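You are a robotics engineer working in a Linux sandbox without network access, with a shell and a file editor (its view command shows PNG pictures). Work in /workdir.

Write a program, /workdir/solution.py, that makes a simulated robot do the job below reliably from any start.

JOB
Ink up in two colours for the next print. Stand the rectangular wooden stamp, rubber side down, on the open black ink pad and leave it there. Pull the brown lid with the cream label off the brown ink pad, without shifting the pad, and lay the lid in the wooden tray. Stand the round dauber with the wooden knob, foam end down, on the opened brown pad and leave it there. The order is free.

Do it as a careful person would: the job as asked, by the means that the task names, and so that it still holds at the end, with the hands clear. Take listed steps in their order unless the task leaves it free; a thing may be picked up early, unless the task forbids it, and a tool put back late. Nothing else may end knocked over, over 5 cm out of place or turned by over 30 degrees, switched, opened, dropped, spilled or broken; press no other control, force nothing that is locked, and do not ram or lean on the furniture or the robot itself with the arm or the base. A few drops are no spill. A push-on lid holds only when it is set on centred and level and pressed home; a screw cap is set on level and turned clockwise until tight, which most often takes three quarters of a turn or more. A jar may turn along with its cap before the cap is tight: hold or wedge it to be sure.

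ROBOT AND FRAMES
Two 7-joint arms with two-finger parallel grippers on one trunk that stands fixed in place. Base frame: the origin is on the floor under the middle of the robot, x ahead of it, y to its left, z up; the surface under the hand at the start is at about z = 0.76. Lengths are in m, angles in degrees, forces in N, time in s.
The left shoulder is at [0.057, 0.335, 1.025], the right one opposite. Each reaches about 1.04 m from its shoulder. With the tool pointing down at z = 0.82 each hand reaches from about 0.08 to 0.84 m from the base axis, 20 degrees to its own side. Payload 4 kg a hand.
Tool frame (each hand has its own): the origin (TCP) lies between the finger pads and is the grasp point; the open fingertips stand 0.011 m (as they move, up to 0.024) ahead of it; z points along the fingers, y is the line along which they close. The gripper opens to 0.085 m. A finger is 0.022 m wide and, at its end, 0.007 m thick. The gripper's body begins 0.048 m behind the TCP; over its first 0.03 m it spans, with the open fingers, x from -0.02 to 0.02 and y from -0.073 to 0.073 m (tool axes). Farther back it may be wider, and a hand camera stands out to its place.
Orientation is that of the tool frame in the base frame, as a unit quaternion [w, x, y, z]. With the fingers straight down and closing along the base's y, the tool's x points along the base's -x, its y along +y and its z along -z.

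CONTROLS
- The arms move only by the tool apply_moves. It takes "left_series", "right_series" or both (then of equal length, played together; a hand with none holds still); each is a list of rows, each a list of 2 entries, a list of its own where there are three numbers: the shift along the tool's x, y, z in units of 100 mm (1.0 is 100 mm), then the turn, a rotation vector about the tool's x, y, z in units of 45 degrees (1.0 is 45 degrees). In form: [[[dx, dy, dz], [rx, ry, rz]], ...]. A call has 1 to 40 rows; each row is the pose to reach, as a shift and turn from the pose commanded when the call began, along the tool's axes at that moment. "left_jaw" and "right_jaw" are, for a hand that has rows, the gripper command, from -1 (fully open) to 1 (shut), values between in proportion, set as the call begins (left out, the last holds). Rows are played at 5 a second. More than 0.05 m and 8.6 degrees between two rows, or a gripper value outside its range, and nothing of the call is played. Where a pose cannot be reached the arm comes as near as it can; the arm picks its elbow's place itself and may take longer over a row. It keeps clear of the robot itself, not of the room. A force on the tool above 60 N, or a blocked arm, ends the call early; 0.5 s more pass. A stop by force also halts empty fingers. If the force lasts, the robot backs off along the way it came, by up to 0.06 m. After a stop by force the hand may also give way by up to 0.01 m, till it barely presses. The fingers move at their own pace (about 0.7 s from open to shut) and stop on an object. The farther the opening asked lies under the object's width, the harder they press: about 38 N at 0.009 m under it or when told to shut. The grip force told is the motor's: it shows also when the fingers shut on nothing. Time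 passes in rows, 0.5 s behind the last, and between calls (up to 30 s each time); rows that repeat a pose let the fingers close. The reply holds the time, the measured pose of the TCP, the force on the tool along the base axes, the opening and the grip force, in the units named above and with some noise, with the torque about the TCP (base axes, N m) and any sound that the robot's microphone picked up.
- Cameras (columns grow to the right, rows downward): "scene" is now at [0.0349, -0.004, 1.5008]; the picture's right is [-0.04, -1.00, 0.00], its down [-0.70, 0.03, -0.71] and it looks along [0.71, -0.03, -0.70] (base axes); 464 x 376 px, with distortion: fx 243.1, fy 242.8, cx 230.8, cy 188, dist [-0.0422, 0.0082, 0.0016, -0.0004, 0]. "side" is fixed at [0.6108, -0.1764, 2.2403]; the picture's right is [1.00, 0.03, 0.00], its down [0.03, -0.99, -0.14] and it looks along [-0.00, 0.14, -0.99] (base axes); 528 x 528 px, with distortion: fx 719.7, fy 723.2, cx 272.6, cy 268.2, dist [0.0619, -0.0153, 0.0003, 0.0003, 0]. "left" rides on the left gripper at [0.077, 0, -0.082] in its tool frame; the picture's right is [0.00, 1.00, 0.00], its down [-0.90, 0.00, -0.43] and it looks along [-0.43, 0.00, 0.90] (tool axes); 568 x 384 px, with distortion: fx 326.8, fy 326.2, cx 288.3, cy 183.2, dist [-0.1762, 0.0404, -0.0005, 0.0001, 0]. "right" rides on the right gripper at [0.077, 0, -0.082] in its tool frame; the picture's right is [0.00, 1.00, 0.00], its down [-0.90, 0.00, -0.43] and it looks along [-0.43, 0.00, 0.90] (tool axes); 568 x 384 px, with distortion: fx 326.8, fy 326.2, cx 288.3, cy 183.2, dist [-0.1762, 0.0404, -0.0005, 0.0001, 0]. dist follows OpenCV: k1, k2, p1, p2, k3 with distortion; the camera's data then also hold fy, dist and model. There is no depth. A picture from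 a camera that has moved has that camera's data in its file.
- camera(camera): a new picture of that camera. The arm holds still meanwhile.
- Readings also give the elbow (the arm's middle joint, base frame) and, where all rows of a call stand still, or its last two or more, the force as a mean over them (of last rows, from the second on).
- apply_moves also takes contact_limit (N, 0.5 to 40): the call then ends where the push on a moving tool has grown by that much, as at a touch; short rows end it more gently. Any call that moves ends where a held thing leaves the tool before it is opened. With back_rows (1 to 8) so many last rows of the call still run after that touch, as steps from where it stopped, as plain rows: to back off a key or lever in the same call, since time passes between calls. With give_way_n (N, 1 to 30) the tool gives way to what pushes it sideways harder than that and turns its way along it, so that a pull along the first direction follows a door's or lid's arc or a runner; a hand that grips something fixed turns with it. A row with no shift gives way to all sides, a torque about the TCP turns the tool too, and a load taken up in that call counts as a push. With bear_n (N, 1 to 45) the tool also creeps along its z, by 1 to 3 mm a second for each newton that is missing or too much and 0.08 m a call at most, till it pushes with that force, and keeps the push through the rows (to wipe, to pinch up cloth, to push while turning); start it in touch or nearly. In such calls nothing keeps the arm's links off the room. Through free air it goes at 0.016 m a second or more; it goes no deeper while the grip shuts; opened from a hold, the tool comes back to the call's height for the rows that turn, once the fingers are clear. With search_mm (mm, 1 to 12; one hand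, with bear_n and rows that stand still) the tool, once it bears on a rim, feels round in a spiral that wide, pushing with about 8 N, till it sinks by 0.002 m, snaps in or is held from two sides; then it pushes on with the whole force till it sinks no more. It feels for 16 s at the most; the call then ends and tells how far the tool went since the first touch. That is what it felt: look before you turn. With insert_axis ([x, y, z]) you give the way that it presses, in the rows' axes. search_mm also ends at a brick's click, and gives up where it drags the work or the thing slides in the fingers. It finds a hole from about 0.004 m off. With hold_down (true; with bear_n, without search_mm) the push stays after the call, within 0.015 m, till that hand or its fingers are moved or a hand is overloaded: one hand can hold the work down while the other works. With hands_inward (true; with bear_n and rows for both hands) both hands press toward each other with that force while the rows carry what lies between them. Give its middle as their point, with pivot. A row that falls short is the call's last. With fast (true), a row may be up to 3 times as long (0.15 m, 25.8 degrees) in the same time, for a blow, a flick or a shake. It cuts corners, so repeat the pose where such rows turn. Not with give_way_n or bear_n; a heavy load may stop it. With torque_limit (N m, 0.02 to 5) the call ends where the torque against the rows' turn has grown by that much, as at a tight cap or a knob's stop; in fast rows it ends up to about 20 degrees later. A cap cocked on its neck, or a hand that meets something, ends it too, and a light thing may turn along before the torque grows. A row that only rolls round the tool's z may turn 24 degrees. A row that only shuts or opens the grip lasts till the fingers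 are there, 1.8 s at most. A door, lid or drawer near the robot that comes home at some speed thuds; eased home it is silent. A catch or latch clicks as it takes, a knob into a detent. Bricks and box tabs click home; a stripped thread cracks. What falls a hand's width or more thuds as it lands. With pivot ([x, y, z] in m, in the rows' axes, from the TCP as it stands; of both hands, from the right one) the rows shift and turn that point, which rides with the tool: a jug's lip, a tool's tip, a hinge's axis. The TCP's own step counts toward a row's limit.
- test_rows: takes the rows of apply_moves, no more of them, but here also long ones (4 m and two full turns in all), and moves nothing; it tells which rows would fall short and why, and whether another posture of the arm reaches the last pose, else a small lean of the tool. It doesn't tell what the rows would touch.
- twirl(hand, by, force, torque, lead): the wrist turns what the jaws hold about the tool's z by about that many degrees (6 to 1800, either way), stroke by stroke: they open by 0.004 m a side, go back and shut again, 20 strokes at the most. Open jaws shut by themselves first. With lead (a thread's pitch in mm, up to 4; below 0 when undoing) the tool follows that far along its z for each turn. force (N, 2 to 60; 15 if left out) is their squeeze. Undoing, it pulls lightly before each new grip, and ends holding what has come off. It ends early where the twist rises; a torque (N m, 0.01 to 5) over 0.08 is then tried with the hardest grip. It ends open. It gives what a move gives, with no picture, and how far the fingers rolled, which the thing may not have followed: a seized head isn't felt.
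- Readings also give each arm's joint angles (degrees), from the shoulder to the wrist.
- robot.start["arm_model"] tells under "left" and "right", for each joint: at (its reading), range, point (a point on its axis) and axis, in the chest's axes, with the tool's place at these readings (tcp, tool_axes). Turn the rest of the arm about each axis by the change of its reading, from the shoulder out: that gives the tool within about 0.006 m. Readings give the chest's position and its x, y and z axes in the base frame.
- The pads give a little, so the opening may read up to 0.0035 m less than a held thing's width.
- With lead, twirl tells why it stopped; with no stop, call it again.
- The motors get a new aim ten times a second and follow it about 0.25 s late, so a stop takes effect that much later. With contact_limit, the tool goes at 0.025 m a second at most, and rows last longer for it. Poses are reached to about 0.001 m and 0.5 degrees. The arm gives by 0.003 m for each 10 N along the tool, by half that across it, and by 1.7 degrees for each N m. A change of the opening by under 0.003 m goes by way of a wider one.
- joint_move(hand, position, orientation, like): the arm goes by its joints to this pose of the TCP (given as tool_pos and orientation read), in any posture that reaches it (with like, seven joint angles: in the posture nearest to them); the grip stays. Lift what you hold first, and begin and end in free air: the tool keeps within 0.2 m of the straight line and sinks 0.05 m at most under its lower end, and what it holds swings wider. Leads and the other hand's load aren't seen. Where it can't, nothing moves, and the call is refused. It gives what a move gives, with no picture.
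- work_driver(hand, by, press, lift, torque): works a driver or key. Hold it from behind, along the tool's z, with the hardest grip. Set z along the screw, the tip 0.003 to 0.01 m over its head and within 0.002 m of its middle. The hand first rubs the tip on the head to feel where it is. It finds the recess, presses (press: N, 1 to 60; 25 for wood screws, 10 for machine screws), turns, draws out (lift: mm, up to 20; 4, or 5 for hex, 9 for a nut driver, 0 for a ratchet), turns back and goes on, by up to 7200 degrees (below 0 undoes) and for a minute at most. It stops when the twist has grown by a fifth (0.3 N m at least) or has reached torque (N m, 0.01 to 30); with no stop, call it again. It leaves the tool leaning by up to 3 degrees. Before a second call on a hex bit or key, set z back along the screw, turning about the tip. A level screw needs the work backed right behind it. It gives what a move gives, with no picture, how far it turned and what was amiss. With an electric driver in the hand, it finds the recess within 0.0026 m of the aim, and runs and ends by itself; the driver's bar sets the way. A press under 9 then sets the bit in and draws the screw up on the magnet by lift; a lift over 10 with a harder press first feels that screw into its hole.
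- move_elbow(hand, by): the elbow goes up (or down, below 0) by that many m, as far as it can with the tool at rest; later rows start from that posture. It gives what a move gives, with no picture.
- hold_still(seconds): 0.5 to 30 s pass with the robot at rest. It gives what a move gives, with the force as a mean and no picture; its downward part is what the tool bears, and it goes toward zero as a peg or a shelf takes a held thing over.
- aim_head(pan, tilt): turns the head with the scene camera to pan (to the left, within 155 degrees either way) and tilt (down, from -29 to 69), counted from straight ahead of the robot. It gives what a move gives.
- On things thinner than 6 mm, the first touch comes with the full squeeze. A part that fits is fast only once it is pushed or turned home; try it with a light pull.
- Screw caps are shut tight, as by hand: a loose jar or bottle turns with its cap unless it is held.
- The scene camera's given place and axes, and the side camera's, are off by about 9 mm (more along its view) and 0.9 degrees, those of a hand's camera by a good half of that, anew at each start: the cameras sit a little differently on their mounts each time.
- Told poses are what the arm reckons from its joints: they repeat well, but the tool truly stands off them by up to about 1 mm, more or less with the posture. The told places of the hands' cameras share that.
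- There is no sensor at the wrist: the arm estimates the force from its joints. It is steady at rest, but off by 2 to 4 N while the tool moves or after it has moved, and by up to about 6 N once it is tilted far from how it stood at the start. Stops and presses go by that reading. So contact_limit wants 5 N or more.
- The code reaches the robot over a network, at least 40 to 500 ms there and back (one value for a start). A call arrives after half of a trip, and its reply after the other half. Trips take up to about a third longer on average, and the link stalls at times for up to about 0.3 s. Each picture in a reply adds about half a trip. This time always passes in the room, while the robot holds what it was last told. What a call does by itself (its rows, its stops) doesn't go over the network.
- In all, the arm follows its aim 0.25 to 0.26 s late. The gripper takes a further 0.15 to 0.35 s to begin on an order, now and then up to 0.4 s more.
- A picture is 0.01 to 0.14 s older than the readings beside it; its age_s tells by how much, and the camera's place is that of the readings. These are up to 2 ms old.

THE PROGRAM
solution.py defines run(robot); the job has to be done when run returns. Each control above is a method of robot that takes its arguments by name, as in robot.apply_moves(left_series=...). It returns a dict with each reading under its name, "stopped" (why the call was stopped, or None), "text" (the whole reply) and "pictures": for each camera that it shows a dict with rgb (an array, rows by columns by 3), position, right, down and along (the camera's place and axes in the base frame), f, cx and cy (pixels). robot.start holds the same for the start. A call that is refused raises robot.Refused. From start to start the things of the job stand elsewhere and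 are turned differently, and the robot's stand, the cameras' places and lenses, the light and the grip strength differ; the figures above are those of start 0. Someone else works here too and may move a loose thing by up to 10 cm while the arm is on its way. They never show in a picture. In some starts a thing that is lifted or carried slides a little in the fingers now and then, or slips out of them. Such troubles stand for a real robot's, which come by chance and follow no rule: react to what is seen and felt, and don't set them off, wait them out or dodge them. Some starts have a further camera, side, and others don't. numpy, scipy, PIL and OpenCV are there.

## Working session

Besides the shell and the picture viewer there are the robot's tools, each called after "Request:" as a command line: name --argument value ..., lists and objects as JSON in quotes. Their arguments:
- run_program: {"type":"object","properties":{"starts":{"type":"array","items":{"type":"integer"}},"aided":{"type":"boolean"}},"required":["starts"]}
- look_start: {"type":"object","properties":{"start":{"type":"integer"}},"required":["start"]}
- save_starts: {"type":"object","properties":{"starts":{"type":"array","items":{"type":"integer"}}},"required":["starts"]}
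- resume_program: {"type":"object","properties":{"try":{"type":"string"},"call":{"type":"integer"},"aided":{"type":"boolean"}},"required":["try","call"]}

Start 0 reads:
clock: 0.0
left_tool_pos: [0.3239, 0.5585, 1.0684]
left_orientation: [0.0, 0.0, 1.0, 0.0]
left_ft_force: [0.0, 0.0, 0.0]
left_moment: [0.0, 0.0, 0.0]
left_width: 0.0852
left_grasp_force: 0.0
left_joint angles: [-31.2, 5.4, 11.1, 96.7, -1.1, 78.0, -137.5]
left_elbow: [0.0918, 0.356, 1.444]
right_tool_pos: [0.5054, -0.1996, 1.0064]
right_orientation: [0.0, 0.0, 1.0, 0.0]
right_ft_force: [0.0, 0.0, 0.0]
right_moment: [0.0, 0.0, 0.0]
right_width: 0.0852
right_grasp_force: 0.1
right_joint angles: [-14.1, 31.2, -49.8, 83.5, 24.0, 76.4, 142.8]
right_elbow: [0.2652, -0.39, 1.3869]
chest position: [-0.0, -0.0, 1.0249]
chest axes: [[1.0, 0.0, 0.0], [0.0, 1.0, 0.0], [0.0, 0.0, 1.0]]
head pan, tilt: [-2.5, 44.4]
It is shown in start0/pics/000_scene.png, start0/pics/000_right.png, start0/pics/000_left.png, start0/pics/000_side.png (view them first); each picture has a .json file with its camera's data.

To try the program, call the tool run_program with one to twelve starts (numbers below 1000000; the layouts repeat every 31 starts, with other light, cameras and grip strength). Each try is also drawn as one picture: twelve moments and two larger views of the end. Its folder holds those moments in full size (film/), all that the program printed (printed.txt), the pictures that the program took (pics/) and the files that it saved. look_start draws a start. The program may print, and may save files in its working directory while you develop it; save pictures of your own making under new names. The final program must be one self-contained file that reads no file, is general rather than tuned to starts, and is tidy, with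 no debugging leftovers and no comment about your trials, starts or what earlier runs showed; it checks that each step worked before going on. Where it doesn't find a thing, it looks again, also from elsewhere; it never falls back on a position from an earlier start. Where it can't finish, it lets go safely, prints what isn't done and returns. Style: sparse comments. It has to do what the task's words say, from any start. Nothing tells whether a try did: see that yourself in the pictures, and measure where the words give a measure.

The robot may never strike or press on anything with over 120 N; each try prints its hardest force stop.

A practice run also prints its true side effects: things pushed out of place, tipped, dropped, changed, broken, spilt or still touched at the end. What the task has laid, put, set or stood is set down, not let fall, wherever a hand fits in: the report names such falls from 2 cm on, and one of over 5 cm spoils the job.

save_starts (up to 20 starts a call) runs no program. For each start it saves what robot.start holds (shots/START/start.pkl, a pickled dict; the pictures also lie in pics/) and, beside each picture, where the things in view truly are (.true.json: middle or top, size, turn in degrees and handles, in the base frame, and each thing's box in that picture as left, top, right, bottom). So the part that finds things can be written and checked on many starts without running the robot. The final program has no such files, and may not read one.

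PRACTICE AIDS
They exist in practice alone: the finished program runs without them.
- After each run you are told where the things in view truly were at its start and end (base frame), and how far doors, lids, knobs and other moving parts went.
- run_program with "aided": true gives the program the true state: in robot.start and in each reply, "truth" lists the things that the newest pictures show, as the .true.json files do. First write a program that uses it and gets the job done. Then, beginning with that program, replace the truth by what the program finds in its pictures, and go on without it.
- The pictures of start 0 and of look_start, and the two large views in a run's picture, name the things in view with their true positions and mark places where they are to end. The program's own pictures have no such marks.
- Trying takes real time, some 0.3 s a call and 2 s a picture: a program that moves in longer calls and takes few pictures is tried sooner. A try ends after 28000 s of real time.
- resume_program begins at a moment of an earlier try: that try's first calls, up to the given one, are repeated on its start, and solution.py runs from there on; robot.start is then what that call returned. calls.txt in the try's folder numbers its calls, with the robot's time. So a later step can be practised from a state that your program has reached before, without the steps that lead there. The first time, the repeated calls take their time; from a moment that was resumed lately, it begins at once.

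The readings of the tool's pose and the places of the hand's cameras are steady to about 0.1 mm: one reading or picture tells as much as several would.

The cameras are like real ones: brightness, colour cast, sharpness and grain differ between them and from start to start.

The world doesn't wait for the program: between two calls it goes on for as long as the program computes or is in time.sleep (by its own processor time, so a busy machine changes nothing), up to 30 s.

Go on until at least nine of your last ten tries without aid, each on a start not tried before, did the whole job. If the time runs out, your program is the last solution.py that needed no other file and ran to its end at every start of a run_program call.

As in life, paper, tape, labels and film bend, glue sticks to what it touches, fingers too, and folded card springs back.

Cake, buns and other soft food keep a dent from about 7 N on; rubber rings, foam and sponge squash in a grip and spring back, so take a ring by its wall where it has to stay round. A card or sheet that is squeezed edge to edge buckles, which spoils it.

```bash
cd /workdir; ls -laR . | head -60; cat start0/pics/*.json; nproc; free -g; python3 -V; python3 -c "import cv2,scipy,numpy;print(cv2.__version__,scipy.__version__,numpy.__version__)"
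```

```text
.:
total 16
drwxr-xr-x  4 agent agent 4096 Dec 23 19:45 .
drwxr-xr-x 22 root  root  4096 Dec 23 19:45 ..
drwxr-xr-x  2 agent agent 4096 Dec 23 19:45 pics
drwxr-xr-x  3 agent agent 4096 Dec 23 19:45 start0

./pics:
total 8
drwxr-xr-x 2 agent agent 4096 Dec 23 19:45 .
drwxr-xr-x 4 agent agent 4096 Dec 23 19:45 ..

./start0:
total 12
drwxr-xr-x 3 agent agent 4096 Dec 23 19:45 .
drwxr-xr-x 4 agent agent 4096 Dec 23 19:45 ..
drwxr-xr-x 2 agent agent 4096 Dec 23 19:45 pics

./start0/pics:
total 1160
drwxr-xr-x 2 agent agent   4096 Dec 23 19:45 .
drwxr-xr-x 3 agent agent   4096 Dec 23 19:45 ..
-rw-r--r-- 1 agent agent    274 Jan  1  1970 000_left.json
-rw-r--r-- 1 agent agent 284429 Jan  1  1970 000_left.png
-rw-r--r-- 1 agent agent    273 Jan  1  1970 000_right.json
-rw-r--r-- 1 agent agent 263308 Jan  1  1970 000_right.png
-rw-r--r-- 1 agent agent    277 Jan  1  1970 000_scene.json
-rw-r--r-- 1 agent agent 224188 Jan  1  1970 000_scene.png
-rw-r--r-- 1 agent agent    275 Jan  1  1970 000_side.json
-rw-r--r-- 1 agent agent 384560 Jan  1  1970 000_side.png
{"position": [0.2468, 0.5582, 1.1494], "right": [-0.001, 1.0, -0.0002], "down": [0.9026, 0.0009, 0.4307], "along": [0.4307, 0.0002, -0.9026], "f": 326.8, "cx": 288.3, "cy": 183.2, "fy": 326.2, "dist": [-0.1762, 0.0404, -0.0005, 0.0001, 0], "model": "radial", "age_s": 0.014}{"position": [0.4281, -0.199, 1.0881], "right": [-0.0012, 1.0, -0.0002], "down": [0.903, 0.0011, 0.4296], "along": [0.4296, 0.0003, -0.903], "f": 326.8, "cx": 288.3, "cy": 183.2, "fy": 326.2, "dist": [-0.1762, 0.0404, -0.0005, 0.0001, 0], "model": "radial", "age_s": 0.044}{"position": [0.0349, -0.004, 1.5008], "right": [-0.0438, -0.999, 0.0], "down": [-0.6989, 0.0306, -0.7146], "along": [0.7139, -0.0313, -0.6995], "f": 243.1, "cx": 230.8, "cy":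 188.0, "fy": 242.8, "dist": [-0.0422, 0.0082, 0.0016, -0.0004, 0], "model": "radial", "age_s": 0.032}{"position": [0.6108, -0.1764, 2.2403], "right": [0.9995, 0.033, 0.0], "down": [0.0327, -0.9899, -0.1376], "along": [-0.0045, 0.1376, -0.9905], "f": 719.7, "cx": 272.6, "cy": 268.2, "fy": 723.2, "dist": [0.0619, -0.0153, 0.0003, 0.0003, 0], "model": "radial", "age_s": 0.017}2
               total        used        free      shared  buff/cache   available
Mem:               3           0           3           0           0           3
Swap:              0           0           0
Python 3.13.15
4.12.0 1.16.1 2.3.5
```

View /workdir/start0/pics/000_scene.png

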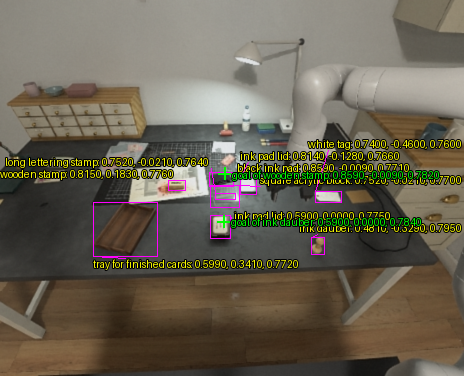

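View /workdir/start0/pics/000_right.png

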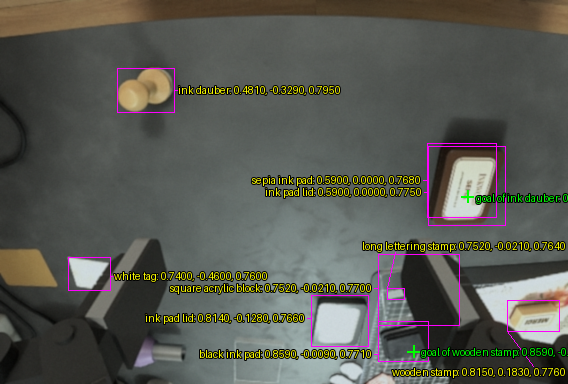

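View /workdir/start0/pics/000_left.png

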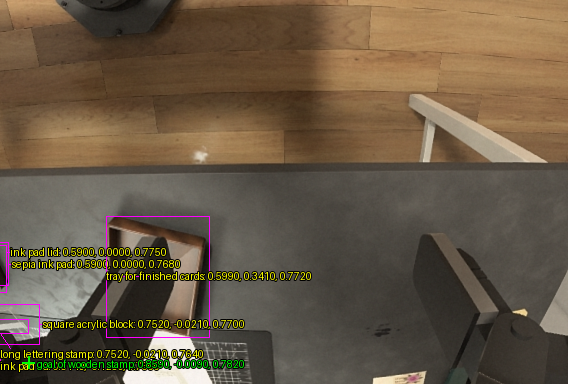

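View /workdir/start0/pics/000_side.png

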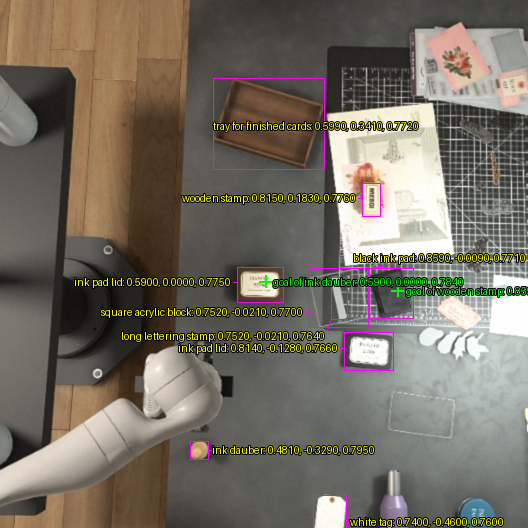

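Request:
save_starts --starts '[0,1,2,3,4,5,6,7,8,9,10,11,12,13,14,15,16,17,18,19]'

```text
shots/0: start.pkl, pics/000_scene.true.json, pics/000_right.true.json, pics/000_left.true.json, pics/000_side.true.json
shots/1: start.pkl, pics/000_scene.true.json, pics/000_right.true.json, pics/000_left.true.json, pics/000_side.true.json
shots/2: start.pkl, pics/000_scene.true.json, pics/000_right.true.json, pics/000_left.true.json, pics/000_side.true.json
shots/3: start.pkl, pics/000_scene.true.json, pics/000_right.true.json, pics/000_left.true.json, pics/000_side.true.json
shots/4: start.pkl, pics/000_scene.true.json, pics/000_right.true.json, pics/000_left.true.json, pics/000_side.true.json
shots/5: start.pkl, pics/000_scene.true.json, pics/000_right.true.json, pics/000_left.true.json, pics/000_side.true.json
shots/6: start.pkl, pics/000_scene.true.json, pics/000_right.true.json, pics/000_left.true.json, pics/000_side.true.json
shots/7: start.pkl, pics/000_scene.true.json, pics/000_right.true.json, pics/000_left.true.json, pics/000_side.true.json
shots/8: start.pkl, pics/000_scene.true.json, pics/000_right.true.json, pics/000_left.true.json, pics/000_side.true.json
shots/9: start.pkl, pics/000_scene.true.json, pics/000_right.true.json, pics/000_left.true.json, pics/000_side.true.json
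shots/10: start.pkl, pics/000_scene.true.json, pics/000_right.true.json, pics/000_left.true.json, pics/000_side.true.json
shots/11: start.pkl, pics/000_scene.true.json, pics/000_right.true.json, pics/000_left.true.json, pics/000_side.true.json
shots/12: start.pkl, pics/000_scene.true.json, pics/000_right.true.json, pics/000_left.true.json, pics/000_side.true.json
shots/13: start.pkl, pics/000_scene.true.json, pics/000_right.true.json, pics/000_left.true.json, pics/000_side.true.json
shots/14: start.pkl, pics/000_scene.true.json, pics/000_right.true.json, pics/000_left.true.json, pics/000_side.true.json
shots/15: start.pkl, pics/000_scene.true.json, pics/000_right.true.json, pics/000_left.true.json, pics/000_side.true.json
shots/16: start.pkl, pics/000_scene.true.json, pics/000_right.true.json, pics/000_left.true.json, pics/000_side.true.json
shots/17: start.pkl, pics/000_scene.true.json, pics/000_right.true.json, pics/000_left.true.json, pics/000_side.true.json
shots/18: start.pkl, pics/000_scene.true.json, pics/000_right.true.json, pics/000_left.true.json, pics/000_side.true.json
shots/19: start.pkl, pics/000_scene.true.json, pics/000_right.true.json, pics/000_left.true.json, pics/000_side.true.json
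```

```bash
cd /workdir; ls -R shots/0 shots/1; cat shots/0/pics/000_side.true.json; echo; cat shots/0/pics/000_scene.true.json; python3 -c "
import pickle
d=pickle.load(open('shots/0/start.pkl','rb'))
for k,v in d.items():
    if k=='pictures':
        for c,p in v.items(): print(c,{a:(b if a!='rgb' else b.shape) for a,b in p.items()})
    else: print(k,':',v)
"
```

```text
shots/0:
pics
start.pkl

shots/0/pics:
000_left.json
000_left.png
000_left.true.json
000_right.json
000_right.png
000_right.true.json
000_scene.json
000_scene.png
000_scene.true.json
000_side.json
000_side.png
000_side.true.json

shots/1:
pics
start.pkl

shots/1/pics:
000_left.json
000_left.png
000_left.true.json
000_right.json
000_right.png
000_right.true.json
000_scene.json
000_scene.png
000_scene.true.json
000_side.json
000_side.png
000_side.true.json
{"time_s": 0.0, "things": [{"name": "wooden stamp", "centre": [0.815, 0.183, 0.776], "size": [0.066, 0.034, 0.025], "yaw": -90.0, "tilt": 0, "foot_top_z": [0.763, 0.788], "box": [362, 183, 380, 216]}, {"name": "black ink pad", "centre": [0.859, -0.009, 0.771], "size": [0.092, 0.069, 0.017], "yaw": -74.0, "tilt": 0, "foot_top_z": [0.762, 0.779], "box": [369, 268, 413, 318]}, {"name": "sepia ink pad", "centre": [0.59, 0.0, 0.768], "size": [0.092, 0.069, 0.017], "yaw": 0.0, "tilt": 0, "foot_top_z": [0.76, 0.777]}, {"name": "tray for finished cards", "centre": [0.599, 0.341, 0.772], "size": [0.2, 0.14, 0.025], "yaw": 164.0, "tilt": 0, "foot_top_z": [0.76, 0.785], "box": [213, 78, 324, 169]}, {"name": "ink dauber", "centre": [0.481, -0.329, 0.795], "size": [0.034, 0.034, 0.07], "yaw": -6.0, "tilt": 0, "foot_top_z": [0.76, 0.83], "box": [190, 441, 208, 459]}, {"name": "ink pad lid", "centre": [0.59, 0.0, 0.775], "size": [0.092, 0.069, 0.013], "yaw": 0.0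, "tilt": 0, "foot_top_z": [0.768, 0.781], "box": [237, 267, 283, 302]}, {"name": "square acrylic block", "centre": [0.752, -0.021, 0.77], "size": [0.102, 0.102, 0.01], "yaw": -77.0, "tilt": 0, "foot_top_z": [0.765, 0.775], "box": [309, 268, 368, 327]}, {"name": "long lettering stamp", "centre": [0.752, -0.021, 0.764], "size": [0.088, 0.015, 0.003], "yaw": 103.0, "tilt": 180, "foot_top_z": [0.762, 0.765], "box": [331, 277, 347, 319]}, {"name": "ink pad lid", "centre": [0.814, -0.128, 0.766], "size": [0.092, 0.069, 0.013], "yaw": -4.0, "tilt": 0, "foot_top_z": [0.76, 0.773], "box": [344, 332, 393, 370]}, {"name": "white tag", "centre": [0.74, -0.46, 0.76], "size": [0.1, 0.055, 0.0], "yaw": -96.0, "tilt": 0, "foot_top_z": [0.76, 0.76], "box": [313, 495, 346, 545]}]}
{"time_s": 0.0, "things": [{"name": "wooden stamp", "centre": [0.815, 0.183, 0.776], "size": [0.066, 0.034, 0.025], "yaw": -90.0, "tilt": 0, "foot_top_z": [0.763, 0.788], "box": [168, 180, 185, 190]}, {"name": "black ink pad", "centre": [0.859, -0.009, 0.771], "size": [0.092, 0.069, 0.017], "yaw": -74.0, "tilt": 0, "foot_top_z": [0.762, 0.779], "box": [209, 172, 233, 186]}, {"name": "sepia ink pad", "centre": [0.59, 0.0, 0.768], "size": [0.092, 0.069, 0.017], "yaw": 0.0, "tilt": 0, "foot_top_z": [0.76, 0.777]}, {"name": "tray for finished cards", "centre": [0.599, 0.341, 0.772], "size": [0.2, 0.14, 0.025], "yaw": 164.0, "tilt": 0, "foot_top_z": [0.76, 0.785], "box": [93, 202, 157, 256]}, {"name": "ink dauber", "centre": [0.481, -0.329, 0.795], "size": [0.034, 0.034, 0.07], "yaw": -6.0, "tilt": 0, "foot_top_z": [0.76, 0.83], "box": [311, 237, 324, 254]}, {"name": "ink pad lid", "centre": [0.59, 0.0, 0.775], "size": [0.092, 0.069, 0.013], "yaw": 0.0, "tilt": 0, "foot_top_z": [0.768, 0.781], "box": [210, 215, 230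, 238]}, {"name": "square acrylic block", "centre": [0.752, -0.021, 0.77], "size": [0.102, 0.102, 0.01], "yaw": -77.0, "tilt": 0, "foot_top_z": [0.765, 0.775], "box": [210, 185, 239, 207]}, {"name": "long lettering stamp", "centre": [0.752, -0.021, 0.764], "size": [0.088, 0.015, 0.003], "yaw": 103.0, "tilt": 180, "foot_top_z": [0.762, 0.765], "box": [215, 193, 235, 199]}, {"name": "ink pad lid", "centre": [0.814, -0.128, 0.766], "size": [0.092, 0.069, 0.013], "yaw": -4.0, "tilt": 0, "foot_top_z": [0.76, 0.773], "box": [240, 177, 256, 194]}, {"name": "white tag", "centre": [0.74, -0.46, 0.76], "size": [0.1, 0.055, 0.0], "yaw": -96.0, "tilt": 0, "foot_top_z": [0.76, 0.76], "box": [315, 191, 341, 202]}]}stopped : None
text : clock: 0.0
left_tool_pos: [0.3239, 0.5585, 1.0684]
left_orientation: [0.0, 0.0, 1.0, 0.0]
left_ft_force: [0.0, 0.0, 0.0]
left_moment: [0.0, 0.0, 0.0]
left_width: 0.0852
left_grasp_force: 0.0
left_joint angles: [-31.2, 5.4, 11.1, 96.7, -1.1, 78.0, -137.5]
left_elbow: [0.0918, 0.356, 1.444]
right_tool_pos: [0.5054, -0.1996, 1.0064]
right_orientation: [0.0, 0.0, 1.0, 0.0]
right_ft_force: [0.0, 0.0, 0.0]
right_moment: [0.0, 0.0, 0.0]
right_width: 0.0852
right_grasp_force: 0.1
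right_joint angles: [-14.1, 31.2, -49.8, 83.5, 24.0, 76.4, 142.8]
right_elbow: [0.2652, -0.39, 1.3869]
chest position: [-0.0, -0.0, 1.0249]
chest axes: [[1.0, 0.0, 0.0], [0.0, 1.0, 0.0], [0.0, 0.0, 1.0]]
head pan, tilt: [-2.5, 44.4]
clock : 0.0
left_tool_pos : [0.3239, 0.5585, 1.0684]
left_orientation : [0.0, 0.0, 1.0, 0.0]
left_ft_force : [0.0, 0.0, 0.0]
left_moment : [0.0, 0.0, 0.0]
left_width : 0.0852
left_grasp_force : 0.0
left_joint angles : [-31.2, 5.4, 11.1, 96.7, -1.1, 78.0, -137.5]
left_elbow : [0.0918, 0.356, 1.444]
right_tool_pos : [0.5054, -0.1996, 1.0064]
right_orientation : [0.0, 0.0, 1.0, 0.0]
right_ft_force : [0.0, 0.0, 0.0]
right_moment : [0.0, 0.0, 0.0]
right_width : 0.0852
right_grasp_force : 0.1
right_joint angles : [-14.1, 31.2, -49.8, 83.5, 24.0, 76.4, 142.8]
right_elbow : [0.2652, -0.39, 1.3869]
chest position : [-0.0, -0.0, 1.0249]
chest axes : [[1.0, 0.0, 0.0], [0.0, 1.0, 0.0], [0.0, 0.0, 1.0]]
head pan, tilt : [-2.5, 44.4]
scene {'position': array([ 0.0349, -0.004 ,  1.5008]), 'right': array([-0.0438, -0.999 ,  0.    ]), 'down': array([-0.6989,  0.0306, -0.7146]), 'along': array([ 0.7139, -0.0313, -0.6995]), 'f': 243.1, 'cx': 230.8, 'cy': 188.0, 'fy': 242.8, 'dist': array([-0.0422,  0.0082,  0.0016, -0.0004,  0.    ]), 'model': 'radial', 'age_s': 0.032, 'rgb': (376, 464, 3)}
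right {'position': array([ 0.4281, -0.199 ,  1.0881]), 'right': array([-1.2e-03,  1.0e+00, -2.0e-04]), 'down': array([0.903 , 0.0011, 0.4296]), 'along': array([ 4.296e-01,  3.000e-04, -9.030e-01]), 'f': 326.8, 'cx': 288.3, 'cy': 183.2, 'fy': 326.2, 'dist': array([-1.762e-01,  4.040e-02, -5.000e-04,  1.000e-04,  0.000e+00]), 'model': 'radial', 'age_s': 0.044, 'rgb': (384, 568, 3)}
left {'position': array([0.2468, 0.5582, 1.1494]), 'right': array([-1.e-03,  1.e+00, -2.e-04]), 'down': array([9.026e-01, 9.000e-04, 4.307e-01]), 'along': array([ 4.307e-01,  2.000e-04, -9.026e-01]), 'f': 326.8, 'cx': 288.3, 'cy': 183.2, 'fy': 326.2, 'dist': array([-1.762e-01,  4.040e-02, -5.000e-04,  1.000e-04,  0.000e+00]), 'model': 'radial', 'age_s': 0.014, 'rgb': (384, 568, 3)}
side {'position': array([ 0.6108, -0.1764,  2.2403]), 'right': array([0.9995, 0.033 , 0.    ]), 'down': array([ 0.0327, -0.9899, -0.1376]), 'along': array([-0.0045,  0.1376, -0.9905]), 'f': 719.7, 'cx': 272.6, 'cy': 268.2, 'fy': 723.2, 'dist': array([ 0.0619, -0.0153,  0.0003,  0.0003,  0.    ]), 'model': 'radial', 'age_s': 0.017, 'rgb': (528, 528, 3)}
arm_model : {'left': {'at': [-31.2, 5.43, 11.07, 96.68, -1.11, 77.97, -137.54], 'range': [[-175.0, 175.0], [-126.0, 126.0], [-175.0, 175.0], [2.0, 145.0], [-175.0, 175.0], [-117.0, 117.0], [-175.0, 175.0]], 'point': [[0.06, 0.33, -0.1284], [0.0572, 0.3346, 0.0], [0.0709, 0.3504, 0.2094], [0.0923, 0.356, 0.4188], [0.247, 0.4888, 0.3753], [0.3236, 0.5586, 0.3532], [0.3238, 0.5584, 0.1858]], 'axis': [[0.0, 0.0, -1.0], [-0.518, 0.8554, 0.0], [0.0809, 0.049, 0.9955], [-0.6719, 0.7404, 0.0182], [0.7218, 0.6601, -0.208], [-0.675, 0.7378, -0.0007], [0.0007, -0.0003, -1.0]], 'slides': [False, False, False, False, False, False, False], 'tcp': [0.3239, 0.5584, 0.0437], 'tool_axes':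 [[-1.0, 0.0, -0.0007], [0.0, 1.0, -0.0003], [0.0007, -0.0003, -1.0]]}, 'right': {'at': [-14.12, 31.17, -49.78, 83.53, 23.99, 76.4, 142.81], 'range': [[-175.0, 175.0], [-126.0, 126.0], [-175.0, 175.0], [2.0, 145.0], [-175.0, 175.0], [-117.0, 117.0], [-175.0, 175.0]], 'point': [[0.06, -0.33, -0.1284], [0.0587, -0.3352, 0.0], [0.1627, -0.368, 0.18], [0.2653, -0.3895, 0.3625], [0.4236, -0.262, 0.3159], [0.5055, -0.1996, 0.291], [0.5053, -0.1995, 0.1235]], 'axis': [[0.0, 0.0, 1.0], [0.2439, 0.9698, 0.0], [-0.502, 0.1263, -0.8556], [-0.4761, 0.7856, 0.3952], [-0.7741, -0.5876, 0.2356], [-0.6046, 0.7965, 0.0001], [0.0004, 0.0002, 1.0]], 'slides': [False, False, False, False, False, False, False], 'tcp': [0.5053, -0.1996, -0.0185], 'tool_axes': [[-1.0, -0.0002, 0.0004], [-0.0002, 1.0, -0.0002], [-0.0004, -0.0002, -1.0]]}}
```

Request:
save_starts --starts '[20,21,22,23,24,25,26,27,28,29,30,31,32,33,34,35,36,37,38,39]'

```text
shots/20: start.pkl, pics/000_scene.true.json, pics/000_right.true.json, pics/000_left.true.json, pics/000_side.true.json
shots/21: start.pkl, pics/000_scene.true.json, pics/000_right.true.json, pics/000_left.true.json, pics/000_side.true.json
shots/22: start.pkl, pics/000_scene.true.json, pics/000_right.true.json, pics/000_left.true.json, pics/000_side.true.json
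shots/23: start.pkl, pics/000_scene.true.json, pics/000_right.true.json, pics/000_left.true.json, pics/000_side.true.json
shots/24: start.pkl, pics/000_scene.true.json, pics/000_right.true.json, pics/000_left.true.json, pics/000_side.true.json
shots/25: start.pkl, pics/000_scene.true.json, pics/000_right.true.json, pics/000_left.true.json, pics/000_side.true.json
shots/26: start.pkl, pics/000_scene.true.json, pics/000_right.true.json, pics/000_left.true.json, pics/000_side.true.json
shots/27: start.pkl, pics/000_scene.true.json, pics/000_right.true.json, pics/000_left.true.json, pics/000_side.true.json
shots/28: start.pkl, pics/000_scene.true.json, pics/000_right.true.json, pics/000_left.true.json, pics/000_side.true.json
shots/29: start.pkl, pics/000_scene.true.json, pics/000_right.true.json, pics/000_left.true.json, pics/000_side.true.json
shots/30: start.pkl, pics/000_scene.true.json, pics/000_right.true.json, pics/000_left.true.json, pics/000_side.true.json
shots/31: start.pkl, pics/000_scene.true.json, pics/000_right.true.json, pics/000_left.true.json, pics/000_side.true.json
shots/32: start.pkl, pics/000_scene.true.json, pics/000_right.true.json, pics/000_left.true.json, pics/000_side.true.json
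shots/33: start.pkl, pics/000_scene.true.json, pics/000_right.true.json, pics/000_left.true.json, pics/000_side.true.json
shots/34: start.pkl, pics/000_scene.true.json, pics/000_right.true.json, pics/000_left.true.json, pics/000_side.true.json
shots/35: start.pkl, pics/000_scene.true.json, pics/000_right.true.json, pics/000_left.true.json, pics/000_side.true.json
shots/36: start.pkl, pics/000_scene.true.json, pics/000_right.true.json, pics/000_left.true.json, pics/000_side.true.json
shots/37: start.pkl, pics/000_scene.true.json, pics/000_right.true.json, pics/000_left.true.json, pics/000_side.true.json
shots/38: start.pkl, pics/000_scene.true.json, pics/000_right.true.json, pics/000_left.true.json, pics/000_side.true.json
shots/39: start.pkl, pics/000_scene.true.json, pics/000_right.true.json, pics/000_left.true.json, pics/000_side.true.json
```

```bash
cd /workdir; mkdir -p dev; cat > dev/common.py <<'E'
import pickle, json, glob, os, numpy as np, cv2
def load(s): return pickle.load(open(f'/workdir/shots/{s}/start.pkl','rb'))
def truth(s):
    out={}
    for f in sorted(glob.glob(f'/workdir/shots/{s}/pics/*.true.json')):
        for t in json.load(open(f))['things']:
            out[(t['name'],tuple(t['centre']))]=t
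    return list(out.values())
def save(fn,rgb): cv2.imwrite(fn,cv2.cvtColor(np.ascontiguousarray(rgb),cv2.COLOR_RGB2BGR))
def tile(ims,n):
    h=max(i.shape[0] for i in ims); w=max(i.shape[1] for i in ims)
    r=(len(ims)+n-1)//n
    o=np.zeros((r*h,n*w,3),np.uint8)
    for k,i in enumerate(ims): o[k//n*h:k//n*h+i.shape[0],k%n*w:k%n*w+i.shape[1]]=i
    return o
def label(im,s):
    im=np.ascontiguousarray(im).copy(); cv2.putText(im,str(s),(3,15),0,0.5,(255,255,0),1); return im
E
cd dev; python3 -c "
from common import *
for s in range(20):
    d=load(s); print('==',s,list(d['pictures']),d['left_tool_pos'],d['right_tool_pos'],d['chest position'],d['head pan, tilt'],d['left_orientation'],d['right_orientation'])
    for t in truth(s): print('   ',t['name'],t['centre'],t['size'],t['yaw'],t['tilt'],t['foot_top_z'])
save('side.png',tile([label(load(s)['pictures']['side']['rgb'],s) for s in range(12)],4))
save('scene.png',tile([label(load(s)['pictures']['scene']['rgb'],s) for s in range(12)],4))
"
```

```text
== 0 ['scene', 'right', 'left', 'side'] [0.3239, 0.5585, 1.0684] [0.5054, -0.1996, 1.0064] [-0.0, -0.0, 1.0249] [-2.5, 44.4] [0.0, 0.0, 1.0, 0.0] [0.0, 0.0, 1.0, 0.0]
    wooden stamp [0.815, 0.183, 0.776] [0.066, 0.034, 0.025] -90.0 0 [0.763, 0.788]
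    black ink pad [0.859, -0.009, 0.771] [0.092, 0.069, 0.017] -74.0 0 [0.762, 0.779]
    sepia ink pad [0.59, 0.0, 0.768] [0.092, 0.069, 0.017] 0.0 0 [0.76, 0.777]
    tray for finished cards [0.599, 0.341, 0.772] [0.2, 0.14, 0.025] 164.0 0 [0.76, 0.785]
    ink dauber [0.481, -0.329, 0.795] [0.034, 0.034, 0.07] -6.0 0 [0.76, 0.83]
    ink pad lid [0.59, 0.0, 0.775] [0.092, 0.069, 0.013] 0.0 0 [0.768, 0.781]
    square acrylic block [0.752, -0.021, 0.77] [0.102, 0.102, 0.01] -77.0 0 [0.765, 0.775]
    long lettering stamp [0.752, -0.021, 0.764] [0.088, 0.015, 0.003] 103.0 180 [0.762, 0.765]
    ink pad lid [0.814, -0.128, 0.766] [0.092, 0.069, 0.013] -4.0 0 [0.76, 0.773]
    white tag [0.74, -0.46, 0.76] [0.1, 0.055, 0.0] -96.0 0 [0.76, 0.76]
== 1 ['scene', 'right', 'left', 'side'] [0.5067, 0.1975, 0.9997] [0.4872, -0.2407, 1.073] [0.0, -0.0001, 1.0248] [16.3, 50.0] [0.0, 0.0, 1.0, 0.0] [0.001, 0.0, 1.0, 0.0]
    wooden stamp [0.815, 0.133, 0.776] [0.066, 0.034, 0.025] -90.0 0 [0.763, 0.788]
    black ink pad [0.859, -0.059, 0.771] [0.092, 0.069, 0.017] -74.0 0 [0.762, 0.779]
    sepia ink pad [0.59, -0.05, 0.768] [0.092, 0.069, 0.017] 0.0 0 [0.76, 0.777]
    tray for finished cards [0.594, 0.334, 0.772] [0.2, 0.14, 0.025] -46.0 0 [0.76, 0.785]
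    ink dauber [0.656, -0.249, 0.795] [0.034, 0.034, 0.07] 145.0 0 [0.76, 0.83]
    ink pad lid [0.59, -0.05, 0.775] [0.092, 0.069, 0.013] 0.0 0 [0.768, 0.781]
    pink ledger card [0.815, 0.133, 0.763] [0.166, 0.103, 0.0] -82.0 0 [0.763, 0.763]Traceback (most recent call last):
  File "<string>", line 5, in <module>
    for t in truth(s): print('   ',t['name'],t['centre'],t['size'],t['yaw'],t['tilt'],t['foot_top_z'])
                                                         ~^^^^^^^^
KeyError: 'size'
```

```bash
cd /workdir/dev; python3 -c "
from common import *
for s in range(40):
    d=load(s); print('==',s,'side' in d['pictures'],d['left_tool_pos'],d['right_tool_pos'],d['head pan, tilt'])
    for t in truth(s):
        if any(k in t['name'] for k in ('wooden stamp','ink pad','tray','dauber')) and 'lid' not in t['name']: print('   ',t['name'][:8],t['centre'][:2],t.get('yaw'),t.get('foot_top_z'), end=';')
    print()
names={}
for s in range(40):
    for t in truth(s): names.setdefault((t['name'],tuple(t.get('size',()))),set()).add(s)
for k,v in names.items(): print(k,len(v))
"; python3 -c "
from common import *
S=[s for s in range(40) if 'side' in load(s)['pictures']]
print(S)
save('side.png',tile([label(load(s)['pictures']['side']['rgb'],s) for s in S[:12]],4))
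save('scene.png',tile([label(load(s)['pictures']['scene']['rgb'],s) for s in range(12)],4))
"
```

```text
== 0 True [0.3239, 0.5585, 1.0684] [0.5054, -0.1996, 1.0064] [-2.5, 44.4]
    wooden s [0.815, 0.183] -90.0 [0.763, 0.788];    black in [0.859, -0.009] -74.0 [0.762, 0.779];    sepia in [0.59, 0.0] 0.0 [0.76, 0.777];    tray for [0.599, 0.341] 164.0 [0.76, 0.785];    ink daub [0.481, -0.329] -6.0 [0.76, 0.83];
== 1 True [0.5067, 0.1975, 0.9997] [0.4872, -0.2407, 1.073] [16.3, 50.0]
    wooden s [0.815, 0.133] -90.0 [0.763, 0.788];    black in [0.859, -0.059] -74.0 [0.762, 0.779];    sepia in [0.59, -0.05] 0.0 [0.76, 0.777];    tray for [0.594, 0.334] -46.0 [0.76, 0.785];    ink daub [0.656, -0.249] 145.0 [0.76, 0.83];
== 2 True [0.5058, 0.1974, 0.9971] [0.496, -0.2224, 1.0517] [-0.4, 44.0]
    wooden s [0.816, 0.133] -90.0 [0.763, 0.788];    black in [0.872, -0.062] -97.0 [0.762, 0.779];    sepia in [0.59, -0.05] 0.0 [0.76, 0.777];    tray for [0.517, 0.241] -128.0 [0.76, 0.785];    ink daub [0.715, -0.396] 92.0 [0.76, 0.83];
== 3 True [0.4443, 0.6076, 1.0172] [0.5258, -0.3418, 1.0039] [3.7, 51.9]
    wooden s [0.815, 0.133] -90.0 [0.763, 0.788];    black in [0.859, -0.059] -74.0 [0.762, 0.779];    sepia in [0.59, -0.05] 0.0 [0.76, 0.777];    tray for [0.593, 0.308] -70.0 [0.76, 0.785];    ink daub [0.536, -0.424] 151.0 [0.76, 0.83];
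== 4 True [0.5035, 0.2049, 0.9969] [0.4977, -0.2188, 1.0429] [-3.1, 51.0]
    wooden s [0.765, 0.183] -90.0 [0.763, 0.788];    black in [0.809, -0.009] -74.0 [0.762, 0.779];    sepia in [0.54, 0.0] 0.0 [0.76, 0.777];    tray for [0.495, 0.215] -25.0 [0.76, 0.785];    ink daub [0.473, -0.197] 10.0 [0.76, 0.83];
== 5 True [0.4177, 0.1916, 1.0715] [0.4765, -0.2622, 1.0598] [0.6, 38.7]
    wooden s [0.815, 0.183] -90.0 [0.763, 0.788];    black in [0.859, -0.009] -74.0 [0.762, 0.779];    sepia in [0.59, 0.0] 0.0 [0.76, 0.777];    tray for [0.614, 0.326] 76.0 [0.76, 0.785];    ink daub [0.733, -0.311] -8.0 [0.76, 0.83];
== 6 True [0.5119, 0.1828, 1.0324] [0.5802, -0.4132, 0.9664] [0.1, 44.9]
    wooden s [0.815, 0.133] -90.0 [0.763, 0.788];    black in [0.859, -0.059] -74.0 [0.762, 0.779];    sepia in [0.59, -0.05] 0.0 [0.76, 0.777];    tray for [0.523, 0.176] -109.0 [0.76, 0.785];    ink daub [0.608, -0.426] -85.0 [0.76, 0.83];
== 7 True [0.3295, 0.5505, 1.0671] [0.4902, -0.2338, 0.9988] [4.5, 51.9]
    wooden s [0.715, 0.183] -90.0 [0.763, 0.788];    black in [0.759, -0.009] -74.0 [0.762, 0.779];    sepia in [0.49, 0.0] 0.0 [0.76, 0.777];    tray for [0.504, 0.386] 61.0 [0.76, 0.785];    ink daub [0.493, -0.399] 27.0 [0.76, 0.83];
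== 8 True [0.5037, 0.202, 1.0389] [0.4737, -0.2672, 1.0327] [8.7, 58.2]
    wooden s [0.815, 0.183] -90.0 [0.763, 0.788];    black in [0.859, -0.009] -74.0 [0.762, 0.779];    sepia in [0.59, 0.0] 0.0 [0.76, 0.777];    tray for [0.543, 0.181] 106.0 [0.76, 0.785];    ink daub [0.455, -0.221] 105.0 [0.76, 0.83];
== 9 True [0.3114, 0.5707, 1.0647] [0.5037, -0.205, 0.9922] [15.3, 61.1]
    wooden s [0.765, 0.183] -90.0 [0.763, 0.788];    black in [0.809, -0.009] -74.0 [0.762, 0.779];    sepia in [0.54, 0.0] 0.0 [0.76, 0.777];    tray for [0.491, 0.328] -12.0 [0.76, 0.785];    ink daub [0.65, -0.172] 64.0 [0.76, 0.83];
== 10 True [0.4113, 0.6489, 0.999] [0.4732, -0.2674, 1.0] [-7.9, 50.8]
    wooden s [0.815, 0.183] -90.0 [0.763, 0.788];    black in [0.859, -0.009] -74.0 [0.762, 0.779];    sepia in [0.59, 0.0] 0.0 [0.76, 0.777];    tray for [0.628, 0.262] -96.0 [0.76, 0.785];    ink daub [0.559, -0.247] 135.0 [0.76, 0.83];
== 11 True [0.5345, 0.2357, 1.0047] [0.5596, -0.2841, 0.9824] [-0.2, 51.3]
    wooden s [0.765, 0.183] -90.0 [0.763, 0.788];    black in [0.809, -0.009] -74.0 [0.762, 0.779];    sepia in [0.54, 0.0] 0.0 [0.76, 0.777];    tray for [0.515, 0.177] 48.0 [0.76, 0.785];    ink daub [0.535, -0.362] 47.0 [0.76, 0.83];
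== 12 True [0.4191, 0.6387, 0.9794] [0.4753, -0.2636, 0.9973] [3.9, 57.8]
    wooden s [0.765, 0.183] -90.0 [0.763, 0.788];    black in [0.809, -0.009] -74.0 [0.762, 0.779];    sepia in [0.54, 0.0] 0.0 [0.76, 0.777];    tray for [0.474, 0.148] -18.0 [0.76, 0.785];    ink daub [0.465, -0.326] -43.0 [0.76, 0.83];
== 13 True [0.318, 0.5637, 1.073] [0.4864, -0.2426, 0.9957] [0.6, 52.2]
    wooden s [0.815, 0.183] -90.0 [0.763, 0.788];    black in [0.859, -0.009] -74.0 [0.762, 0.779];    sepia in [0.59, 0.0] 0.0 [0.76, 0.777];    tray for [0.539, 0.251] 179.0 [0.76, 0.785];    ink daub [0.494, -0.262] 107.0 [0.76, 0.83];
== 14 True [0.4996, 0.2132, 1.027] [0.4838, -0.2484, 1.0519] [5.4, 46.4]
    wooden s [0.765, 0.183] -90.0 [0.763, 0.788];    black in [0.809, -0.009] -74.0 [0.762, 0.779];    sepia in [0.54, 0.0] 0.0 [0.76, 0.777];    tray for [0.478, 0.334] -77.0 [0.76, 0.785];    ink daub [0.402, -0.261] 158.0 [0.76, 0.83];
== 15 True [0.4215, 0.6363, 0.9909] [0.5522, -0.2971, 0.9917] [21.8, 59.4]
    wooden s [0.815, 0.133] -90.0 [0.763, 0.788];    black in [0.859, -0.059] -74.0 [0.762, 0.779];    sepia in [0.59, -0.05] 0.0 [0.76, 0.777];    tray for [0.594, 0.254] 145.0 [0.76, 0.785];    ink daub [0.465, -0.16] 142.0 [0.76, 0.83];
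== 16 True [0.5097, 0.1871, 1.0486] [0.4905, -0.2338, 1.0421] [22.2, 61.1]
    wooden s [0.715, 0.183] -90.0 [0.763, 0.788];    black in [0.759, -0.009] -74.0 [0.762, 0.779];    sepia in [0.49, 0.0] 0.0 [0.76, 0.777];    tray for [0.499, 0.389] 161.0 [0.76, 0.785];    ink daub [0.441, -0.132] -19.0 [0.76, 0.83];
== 17 True [0.4157, 0.6423, 0.9668] [0.4869, -0.242, 1.0503] [1.6, 60.6]
    wooden s [0.715, 0.183] -90.0 [0.763, 0.788];    black in [0.759, -0.009] -74.0 [0.762, 0.779];    sepia in [0.49, 0.0] 0.0 [0.76, 0.777];    tray for [0.474, 0.177] 131.0 [0.76, 0.785];    ink daub [0.541, -0.289] 87.0 [0.76, 0.83];
== 18 True [0.53, 0.1169, 1.0168] [0.4651, -0.2811, 1.0704] [7.4, 58.6]
    wooden s [0.765, 0.133] -90.0 [0.763, 0.788];    black in [0.809, -0.059] -74.0 [0.762, 0.779];    sepia in [0.54, -0.05] 0.0 [0.76, 0.777];    tray for [0.471, 0.362] -82.0 [0.76, 0.785];    ink daub [0.666, -0.375] 88.0 [0.76, 0.83];
== 19 True [0.47, 0.2728, 1.0404] [0.5083, -0.1922, 1.0185] [9.5, 53.7]
    wooden s [0.815, 0.233] -90.0 [0.763, 0.788];    black in [0.859, 0.041] -74.0 [0.762, 0.779];    sepia in [0.59, 0.05] 0.0 [0.76, 0.777];    tray for [0.524, 0.403] 25.0 [0.76, 0.785];    ink daub [0.683, -0.171] 164.0 [0.76, 0.83];
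== 20 True [0.524, 0.1419, 1.0253] [0.5049, -0.299, 1.0127] [-5.0, 53.6]
    wooden s [0.765, 0.183] -90.0 [0.763, 0.788];    black in [0.809, -0.009] -74.0 [0.762, 0.779];    sepia in [0.54, 0.0] 0.0 [0.76, 0.777];    tray for [0.526, 0.186] 30.0 [0.76, 0.785];    ink daub [0.675, -0.362] -100.0 [0.76, 0.83];
== 21 True [0.5109, 0.1846, 1.0038] [0.4765, -0.2624, 1.0108] [16.4, 49.1]
    wooden s [0.715, 0.133] -90.0 [0.763, 0.788];    black in [0.759, -0.059] -74.0 [0.762, 0.779];    sepia in [0.49, -0.05] 0.0 [0.76, 0.777];    tray for [0.416, 0.248] -106.0 [0.76, 0.785];    ink daub [0.467, -0.215] -95.0 [0.76, 0.83];
== 22 True [0.3161, 0.5664, 1.0575] [0.4887, -0.2375, 1.0649] [11.1, 46.3]
    wooden s [0.765, 0.183] -90.0 [0.763, 0.788];    black in [0.809, -0.009] -74.0 [0.762, 0.779];    sepia in [0.54, 0.0] 0.0 [0.76, 0.777];    tray for [0.501, 0.206] 6.0 [0.76, 0.785];    ink daub [0.756, -0.224] -98.0 [0.76, 0.83];
== 23 True [0.4811, 0.2527, 1.0658] [0.4971, -0.2204, 0.9759] [20.8, 62.6]
    wooden s [0.766, 0.233] -90.0 [0.763, 0.788];    black in [0.809, 0.041] -74.0 [0.762, 0.779];    sepia in [0.54, 0.05] 0.0 [0.76, 0.777];    tray for [0.587, 0.484] -84.0 [0.76, 0.785];    ink daub [0.483, -0.246] -104.0 [0.76, 0.83];
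== 24 True [0.558, 0.2865, 0.9858] [0.5033, -0.2052, 1.0429] [-5.7, 50.5]
    wooden s [0.765, 0.183] -90.0 [0.763, 0.788];    black in [0.809, -0.009] -74.0 [0.762, 0.779];    sepia in [0.54, 0.0] 0.0 [0.76, 0.777];    tray for [0.567, 0.137] -178.0 [0.76, 0.785];    ink daub [0.458, -0.094] 21.0 [0.76, 0.83];
== 25 True [0.431, 0.6231, 0.9927] [0.4868, -0.2411, 1.0604] [16.2, 57.3]
    wooden s [0.765, 0.133] -90.0 [0.763, 0.788];    black in [0.809, -0.059] -74.0 [0.762, 0.779];    sepia in [0.54, -0.05] 0.0 [0.76, 0.777];    tray for [0.484, 0.291] 137.0 [0.76, 0.785];    ink daub [0.396, -0.249] -126.0 [0.76, 0.83];
== 26 True [0.4961, 0.2205, 1.0442] [0.5426, -0.3142, 0.968] [7.2, 40.5]
    wooden s [0.815, 0.183] -90.0 [0.763, 0.788];    black in [0.859, -0.009] -74.0 [0.762, 0.779];    sepia in [0.59, 0.0] 0.0 [0.76, 0.777];    tray for [0.488, 0.324] -92.0 [0.76, 0.785];    ink daub [0.809, -0.3] 148.0 [0.76, 0.83];
== 27 True [0.5157, 0.1714, 1.0018] [0.4889, -0.2373, 1.0412] [5.8, 52.0]
    wooden s [0.815, 0.133] -90.0 [0.763, 0.788];    black in [0.859, -0.059] -74.0 [0.762, 0.779];    sepia in [0.59, -0.05] 0.0 [0.76, 0.777];    tray for [0.576, 0.368] -19.0 [0.76, 0.785];    ink daub [0.452, -0.278] -84.0 [0.76, 0.83];
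== 28 True [0.3956, 0.6643, 1.0041] [0.4972, -0.2203, 1.017] [5.7, 44.3]
    wooden s [0.716, 0.233] -90.0 [0.763, 0.788];    black in [0.759, 0.041] -74.0 [0.762, 0.779];    sepia in [0.49, 0.05] 0.0 [0.76, 0.777];    tray for [0.455, 0.278] 87.0 [0.76, 0.785];    ink daub [0.575, -0.298] 56.0 [0.76, 0.83];
== 29 True [0.5459, 0.3085, 0.9655] [0.4243, -0.177, 1.0662] [25.4, 50.4]
    wooden s [0.766, 0.233] -90.0 [0.763, 0.788];    black in [0.809, 0.041] -74.0 [0.762, 0.779];    sepia in [0.54, 0.05] 0.0 [0.76, 0.777];    tray for [0.492, 0.378] 127.0 [0.76, 0.785];    ink daub [0.559, -0.128] 123.0 [0.76, 0.83];
== 30 True [0.4223, 0.1831, 1.0712] [0.5405, -0.3166, 0.9798] [14.7, 48.9]
    wooden s [0.765, 0.133] -90.0 [0.763, 0.788];    black in [0.809, -0.059] -74.0 [0.762, 0.779];    sepia in [0.54, -0.05] 0.0 [0.76, 0.777];    tray for [0.496, 0.178] -14.0 [0.76, 0.785];    ink daub [0.539, -0.149] 93.0 [0.76, 0.83];
== 31 True [0.4191, 0.6394, 1.0396] [0.4851, -0.2453, 1.029] [0.4, 57.3]
    wooden s [0.815, 0.183] -90.0 [0.763, 0.788];    black in [0.859, -0.009] -74.0 [0.762, 0.779];    sepia in [0.59, 0.0] 0.0 [0.76, 0.777];    tray for [0.599, 0.341] 164.0 [0.76, 0.785];    ink daub [0.481, -0.329] -6.0 [0.76, 0.83];
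== 32 True [0.4972, 0.2197, 1.0133] [0.4713, -0.2716, 1.0581] [14.4, 58.4]
    wooden s [0.815, 0.133] -90.0 [0.763, 0.788];    black in [0.859, -0.059] -74.0 [0.762, 0.779];    sepia in [0.59, -0.05] 0.0 [0.76, 0.777];    tray for [0.594, 0.334] -46.0 [0.76, 0.785];    ink daub [0.656, -0.249] 145.0 [0.76, 0.83];
== 33 True [0.5182, 0.1632, 1.0338] [0.4696, -0.274, 1.0286] [-0.9, 47.4]
    wooden s [0.816, 0.133] -90.0 [0.763, 0.788];    black in [0.872, -0.062] -97.0 [0.762, 0.779];    sepia in [0.59, -0.05] 0.0 [0.76, 0.777];    tray for [0.517, 0.241] -128.0 [0.76, 0.785];    ink daub [0.715, -0.396] 92.0 [0.76, 0.83];
== 34 True [0.4435, 0.6082, 0.9982] [0.4908, -0.3022, 1.0342] [0.6, 51.8]
    wooden s [0.815, 0.133] -90.0 [0.763, 0.788];    black in [0.859, -0.059] -74.0 [0.762, 0.779];    sepia in [0.59, -0.05] 0.0 [0.76, 0.777];    tray for [0.593, 0.308] -70.0 [0.76, 0.785];    ink daub [0.536, -0.424] 152.0 [0.76, 0.83];
== 35 True [0.4956, 0.2231, 1.0066] [0.5121, -0.1819, 1.0145] [-5.5, 55.0]
    wooden s [0.765, 0.183] -90.0 [0.763, 0.788];    black in [0.809, -0.009] -74.0 [0.762, 0.779];    sepia in [0.54, 0.0] 0.0 [0.76, 0.777];    tray for [0.495, 0.215] -25.0 [0.76, 0.785];    ink daub [0.473, -0.197] 10.0 [0.76, 0.83];
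== 36 True [0.3211, 0.5603, 1.054] [0.5614, -0.266, 0.9699] [2.0, 38.6]
    wooden s [0.815, 0.183] -90.0 [0.763, 0.788];    black in [0.859, -0.009] -74.0 [0.762, 0.779];    sepia in [0.59, 0.0] 0.0 [0.76, 0.777];    tray for [0.614, 0.326] 76.0 [0.76, 0.785];    ink daub [0.733, -0.311] -8.0 [0.76, 0.83];
== 37 True [0.5086, 0.19, 1.0478] [0.4927, -0.2299, 0.9934] [-5.6, 49.6]
    wooden s [0.815, 0.133] -90.0 [0.763, 0.788];    black in [0.859, -0.059] -74.0 [0.762, 0.779];    sepia in [0.59, -0.05] 0.0 [0.76, 0.777];    tray for [0.523, 0.176] -109.0 [0.76, 0.785];    ink daub [0.608, -0.426] -85.0 [0.76, 0.83];
== 38 True [0.3292, 0.5505, 1.0701] [0.504, -0.2028, 1.0244] [10.2, 47.6]
    wooden s [0.715, 0.183] -90.0 [0.763, 0.788];    black in [0.759, -0.009] -74.0 [0.762, 0.779];    sepia in [0.49, 0.0] 0.0 [0.76, 0.777];    tray for [0.504, 0.386] 61.0 [0.76, 0.785];    ink daub [0.493, -0.399] 27.0 [0.76, 0.83];
== 39 True [0.5088, 0.1916, 0.982] [0.5665, -0.2999, 0.9787] [-5.8, 54.1]
    wooden s [0.815, 0.183] -90.0 [0.763, 0.788];    black in [0.859, -0.009] -74.0 [0.762, 0.779];    sepia in [0.59, 0.0] 0.0 [0.76, 0.777];    tray for [0.543, 0.181] 106.0 [0.76, 0.785];    ink daub [0.455, -0.221] 105.0 [0.76, 0.83];
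('wooden stamp', (0.066, 0.034, 0.025)) 40
('black ink pad', (0.092, 0.069, 0.017)) 40
('sepia ink pad', (0.092, 0.069, 0.017)) 40
('tray for finished cards', (0.2, 0.14, 0.025)) 40
('ink dauber', (0.034, 0.034, 0.07)) 40
('ink pad lid', (0.092, 0.069, 0.013)) 40
('square acrylic block', (0.102, 0.102, 0.01)) 39
('long lettering stamp', (0.088, 0.015, 0.003)) 38
('white tag', (0.1, 0.055, 0.0)) 34
('pink ledger card', (0.166, 0.103, 0.0)) 22
('scrap paper sheet', ()) 19
('heat tool switch', ()) 12
('heat tool', (0.204, 0.052, 0.056)) 17
('kraft backing card', (0.1, 0.07, 0.0)) 10
('heat tool cord', ()) 7
('long acrylic block', (0.125, 0.075, 0.01)) 16
('grey pear stamp', (0.038, 0.049, 0.005)) 3
('craft mat', (0.61, 0.457, 0.002)) 4
('manila tag', (0.1, 0.055, 0.0)) 2
('11 Janvier 1896 date stamp', (0.047, 0.018, 0.003)) 2
('No 7 number stamp', (0.032, 0.026, 0.003)) 1
('Fevrier month stamp', (0.034, 0.015, 0.003)) 1
('small monogram stamp', (0.033, 0.022, 0.003)) 1
[0, 1, 2, 3, 4, 5, 6, 7, 8, 9, 10, 11, 12, 13, 14, 15, 16, 17, 18, 19, 20, 21, 22, 23, 24, 25, 26, 27, 28, 29, 30, 31, 32, 33, 34, 35, 36, 37, 38, 39]
```

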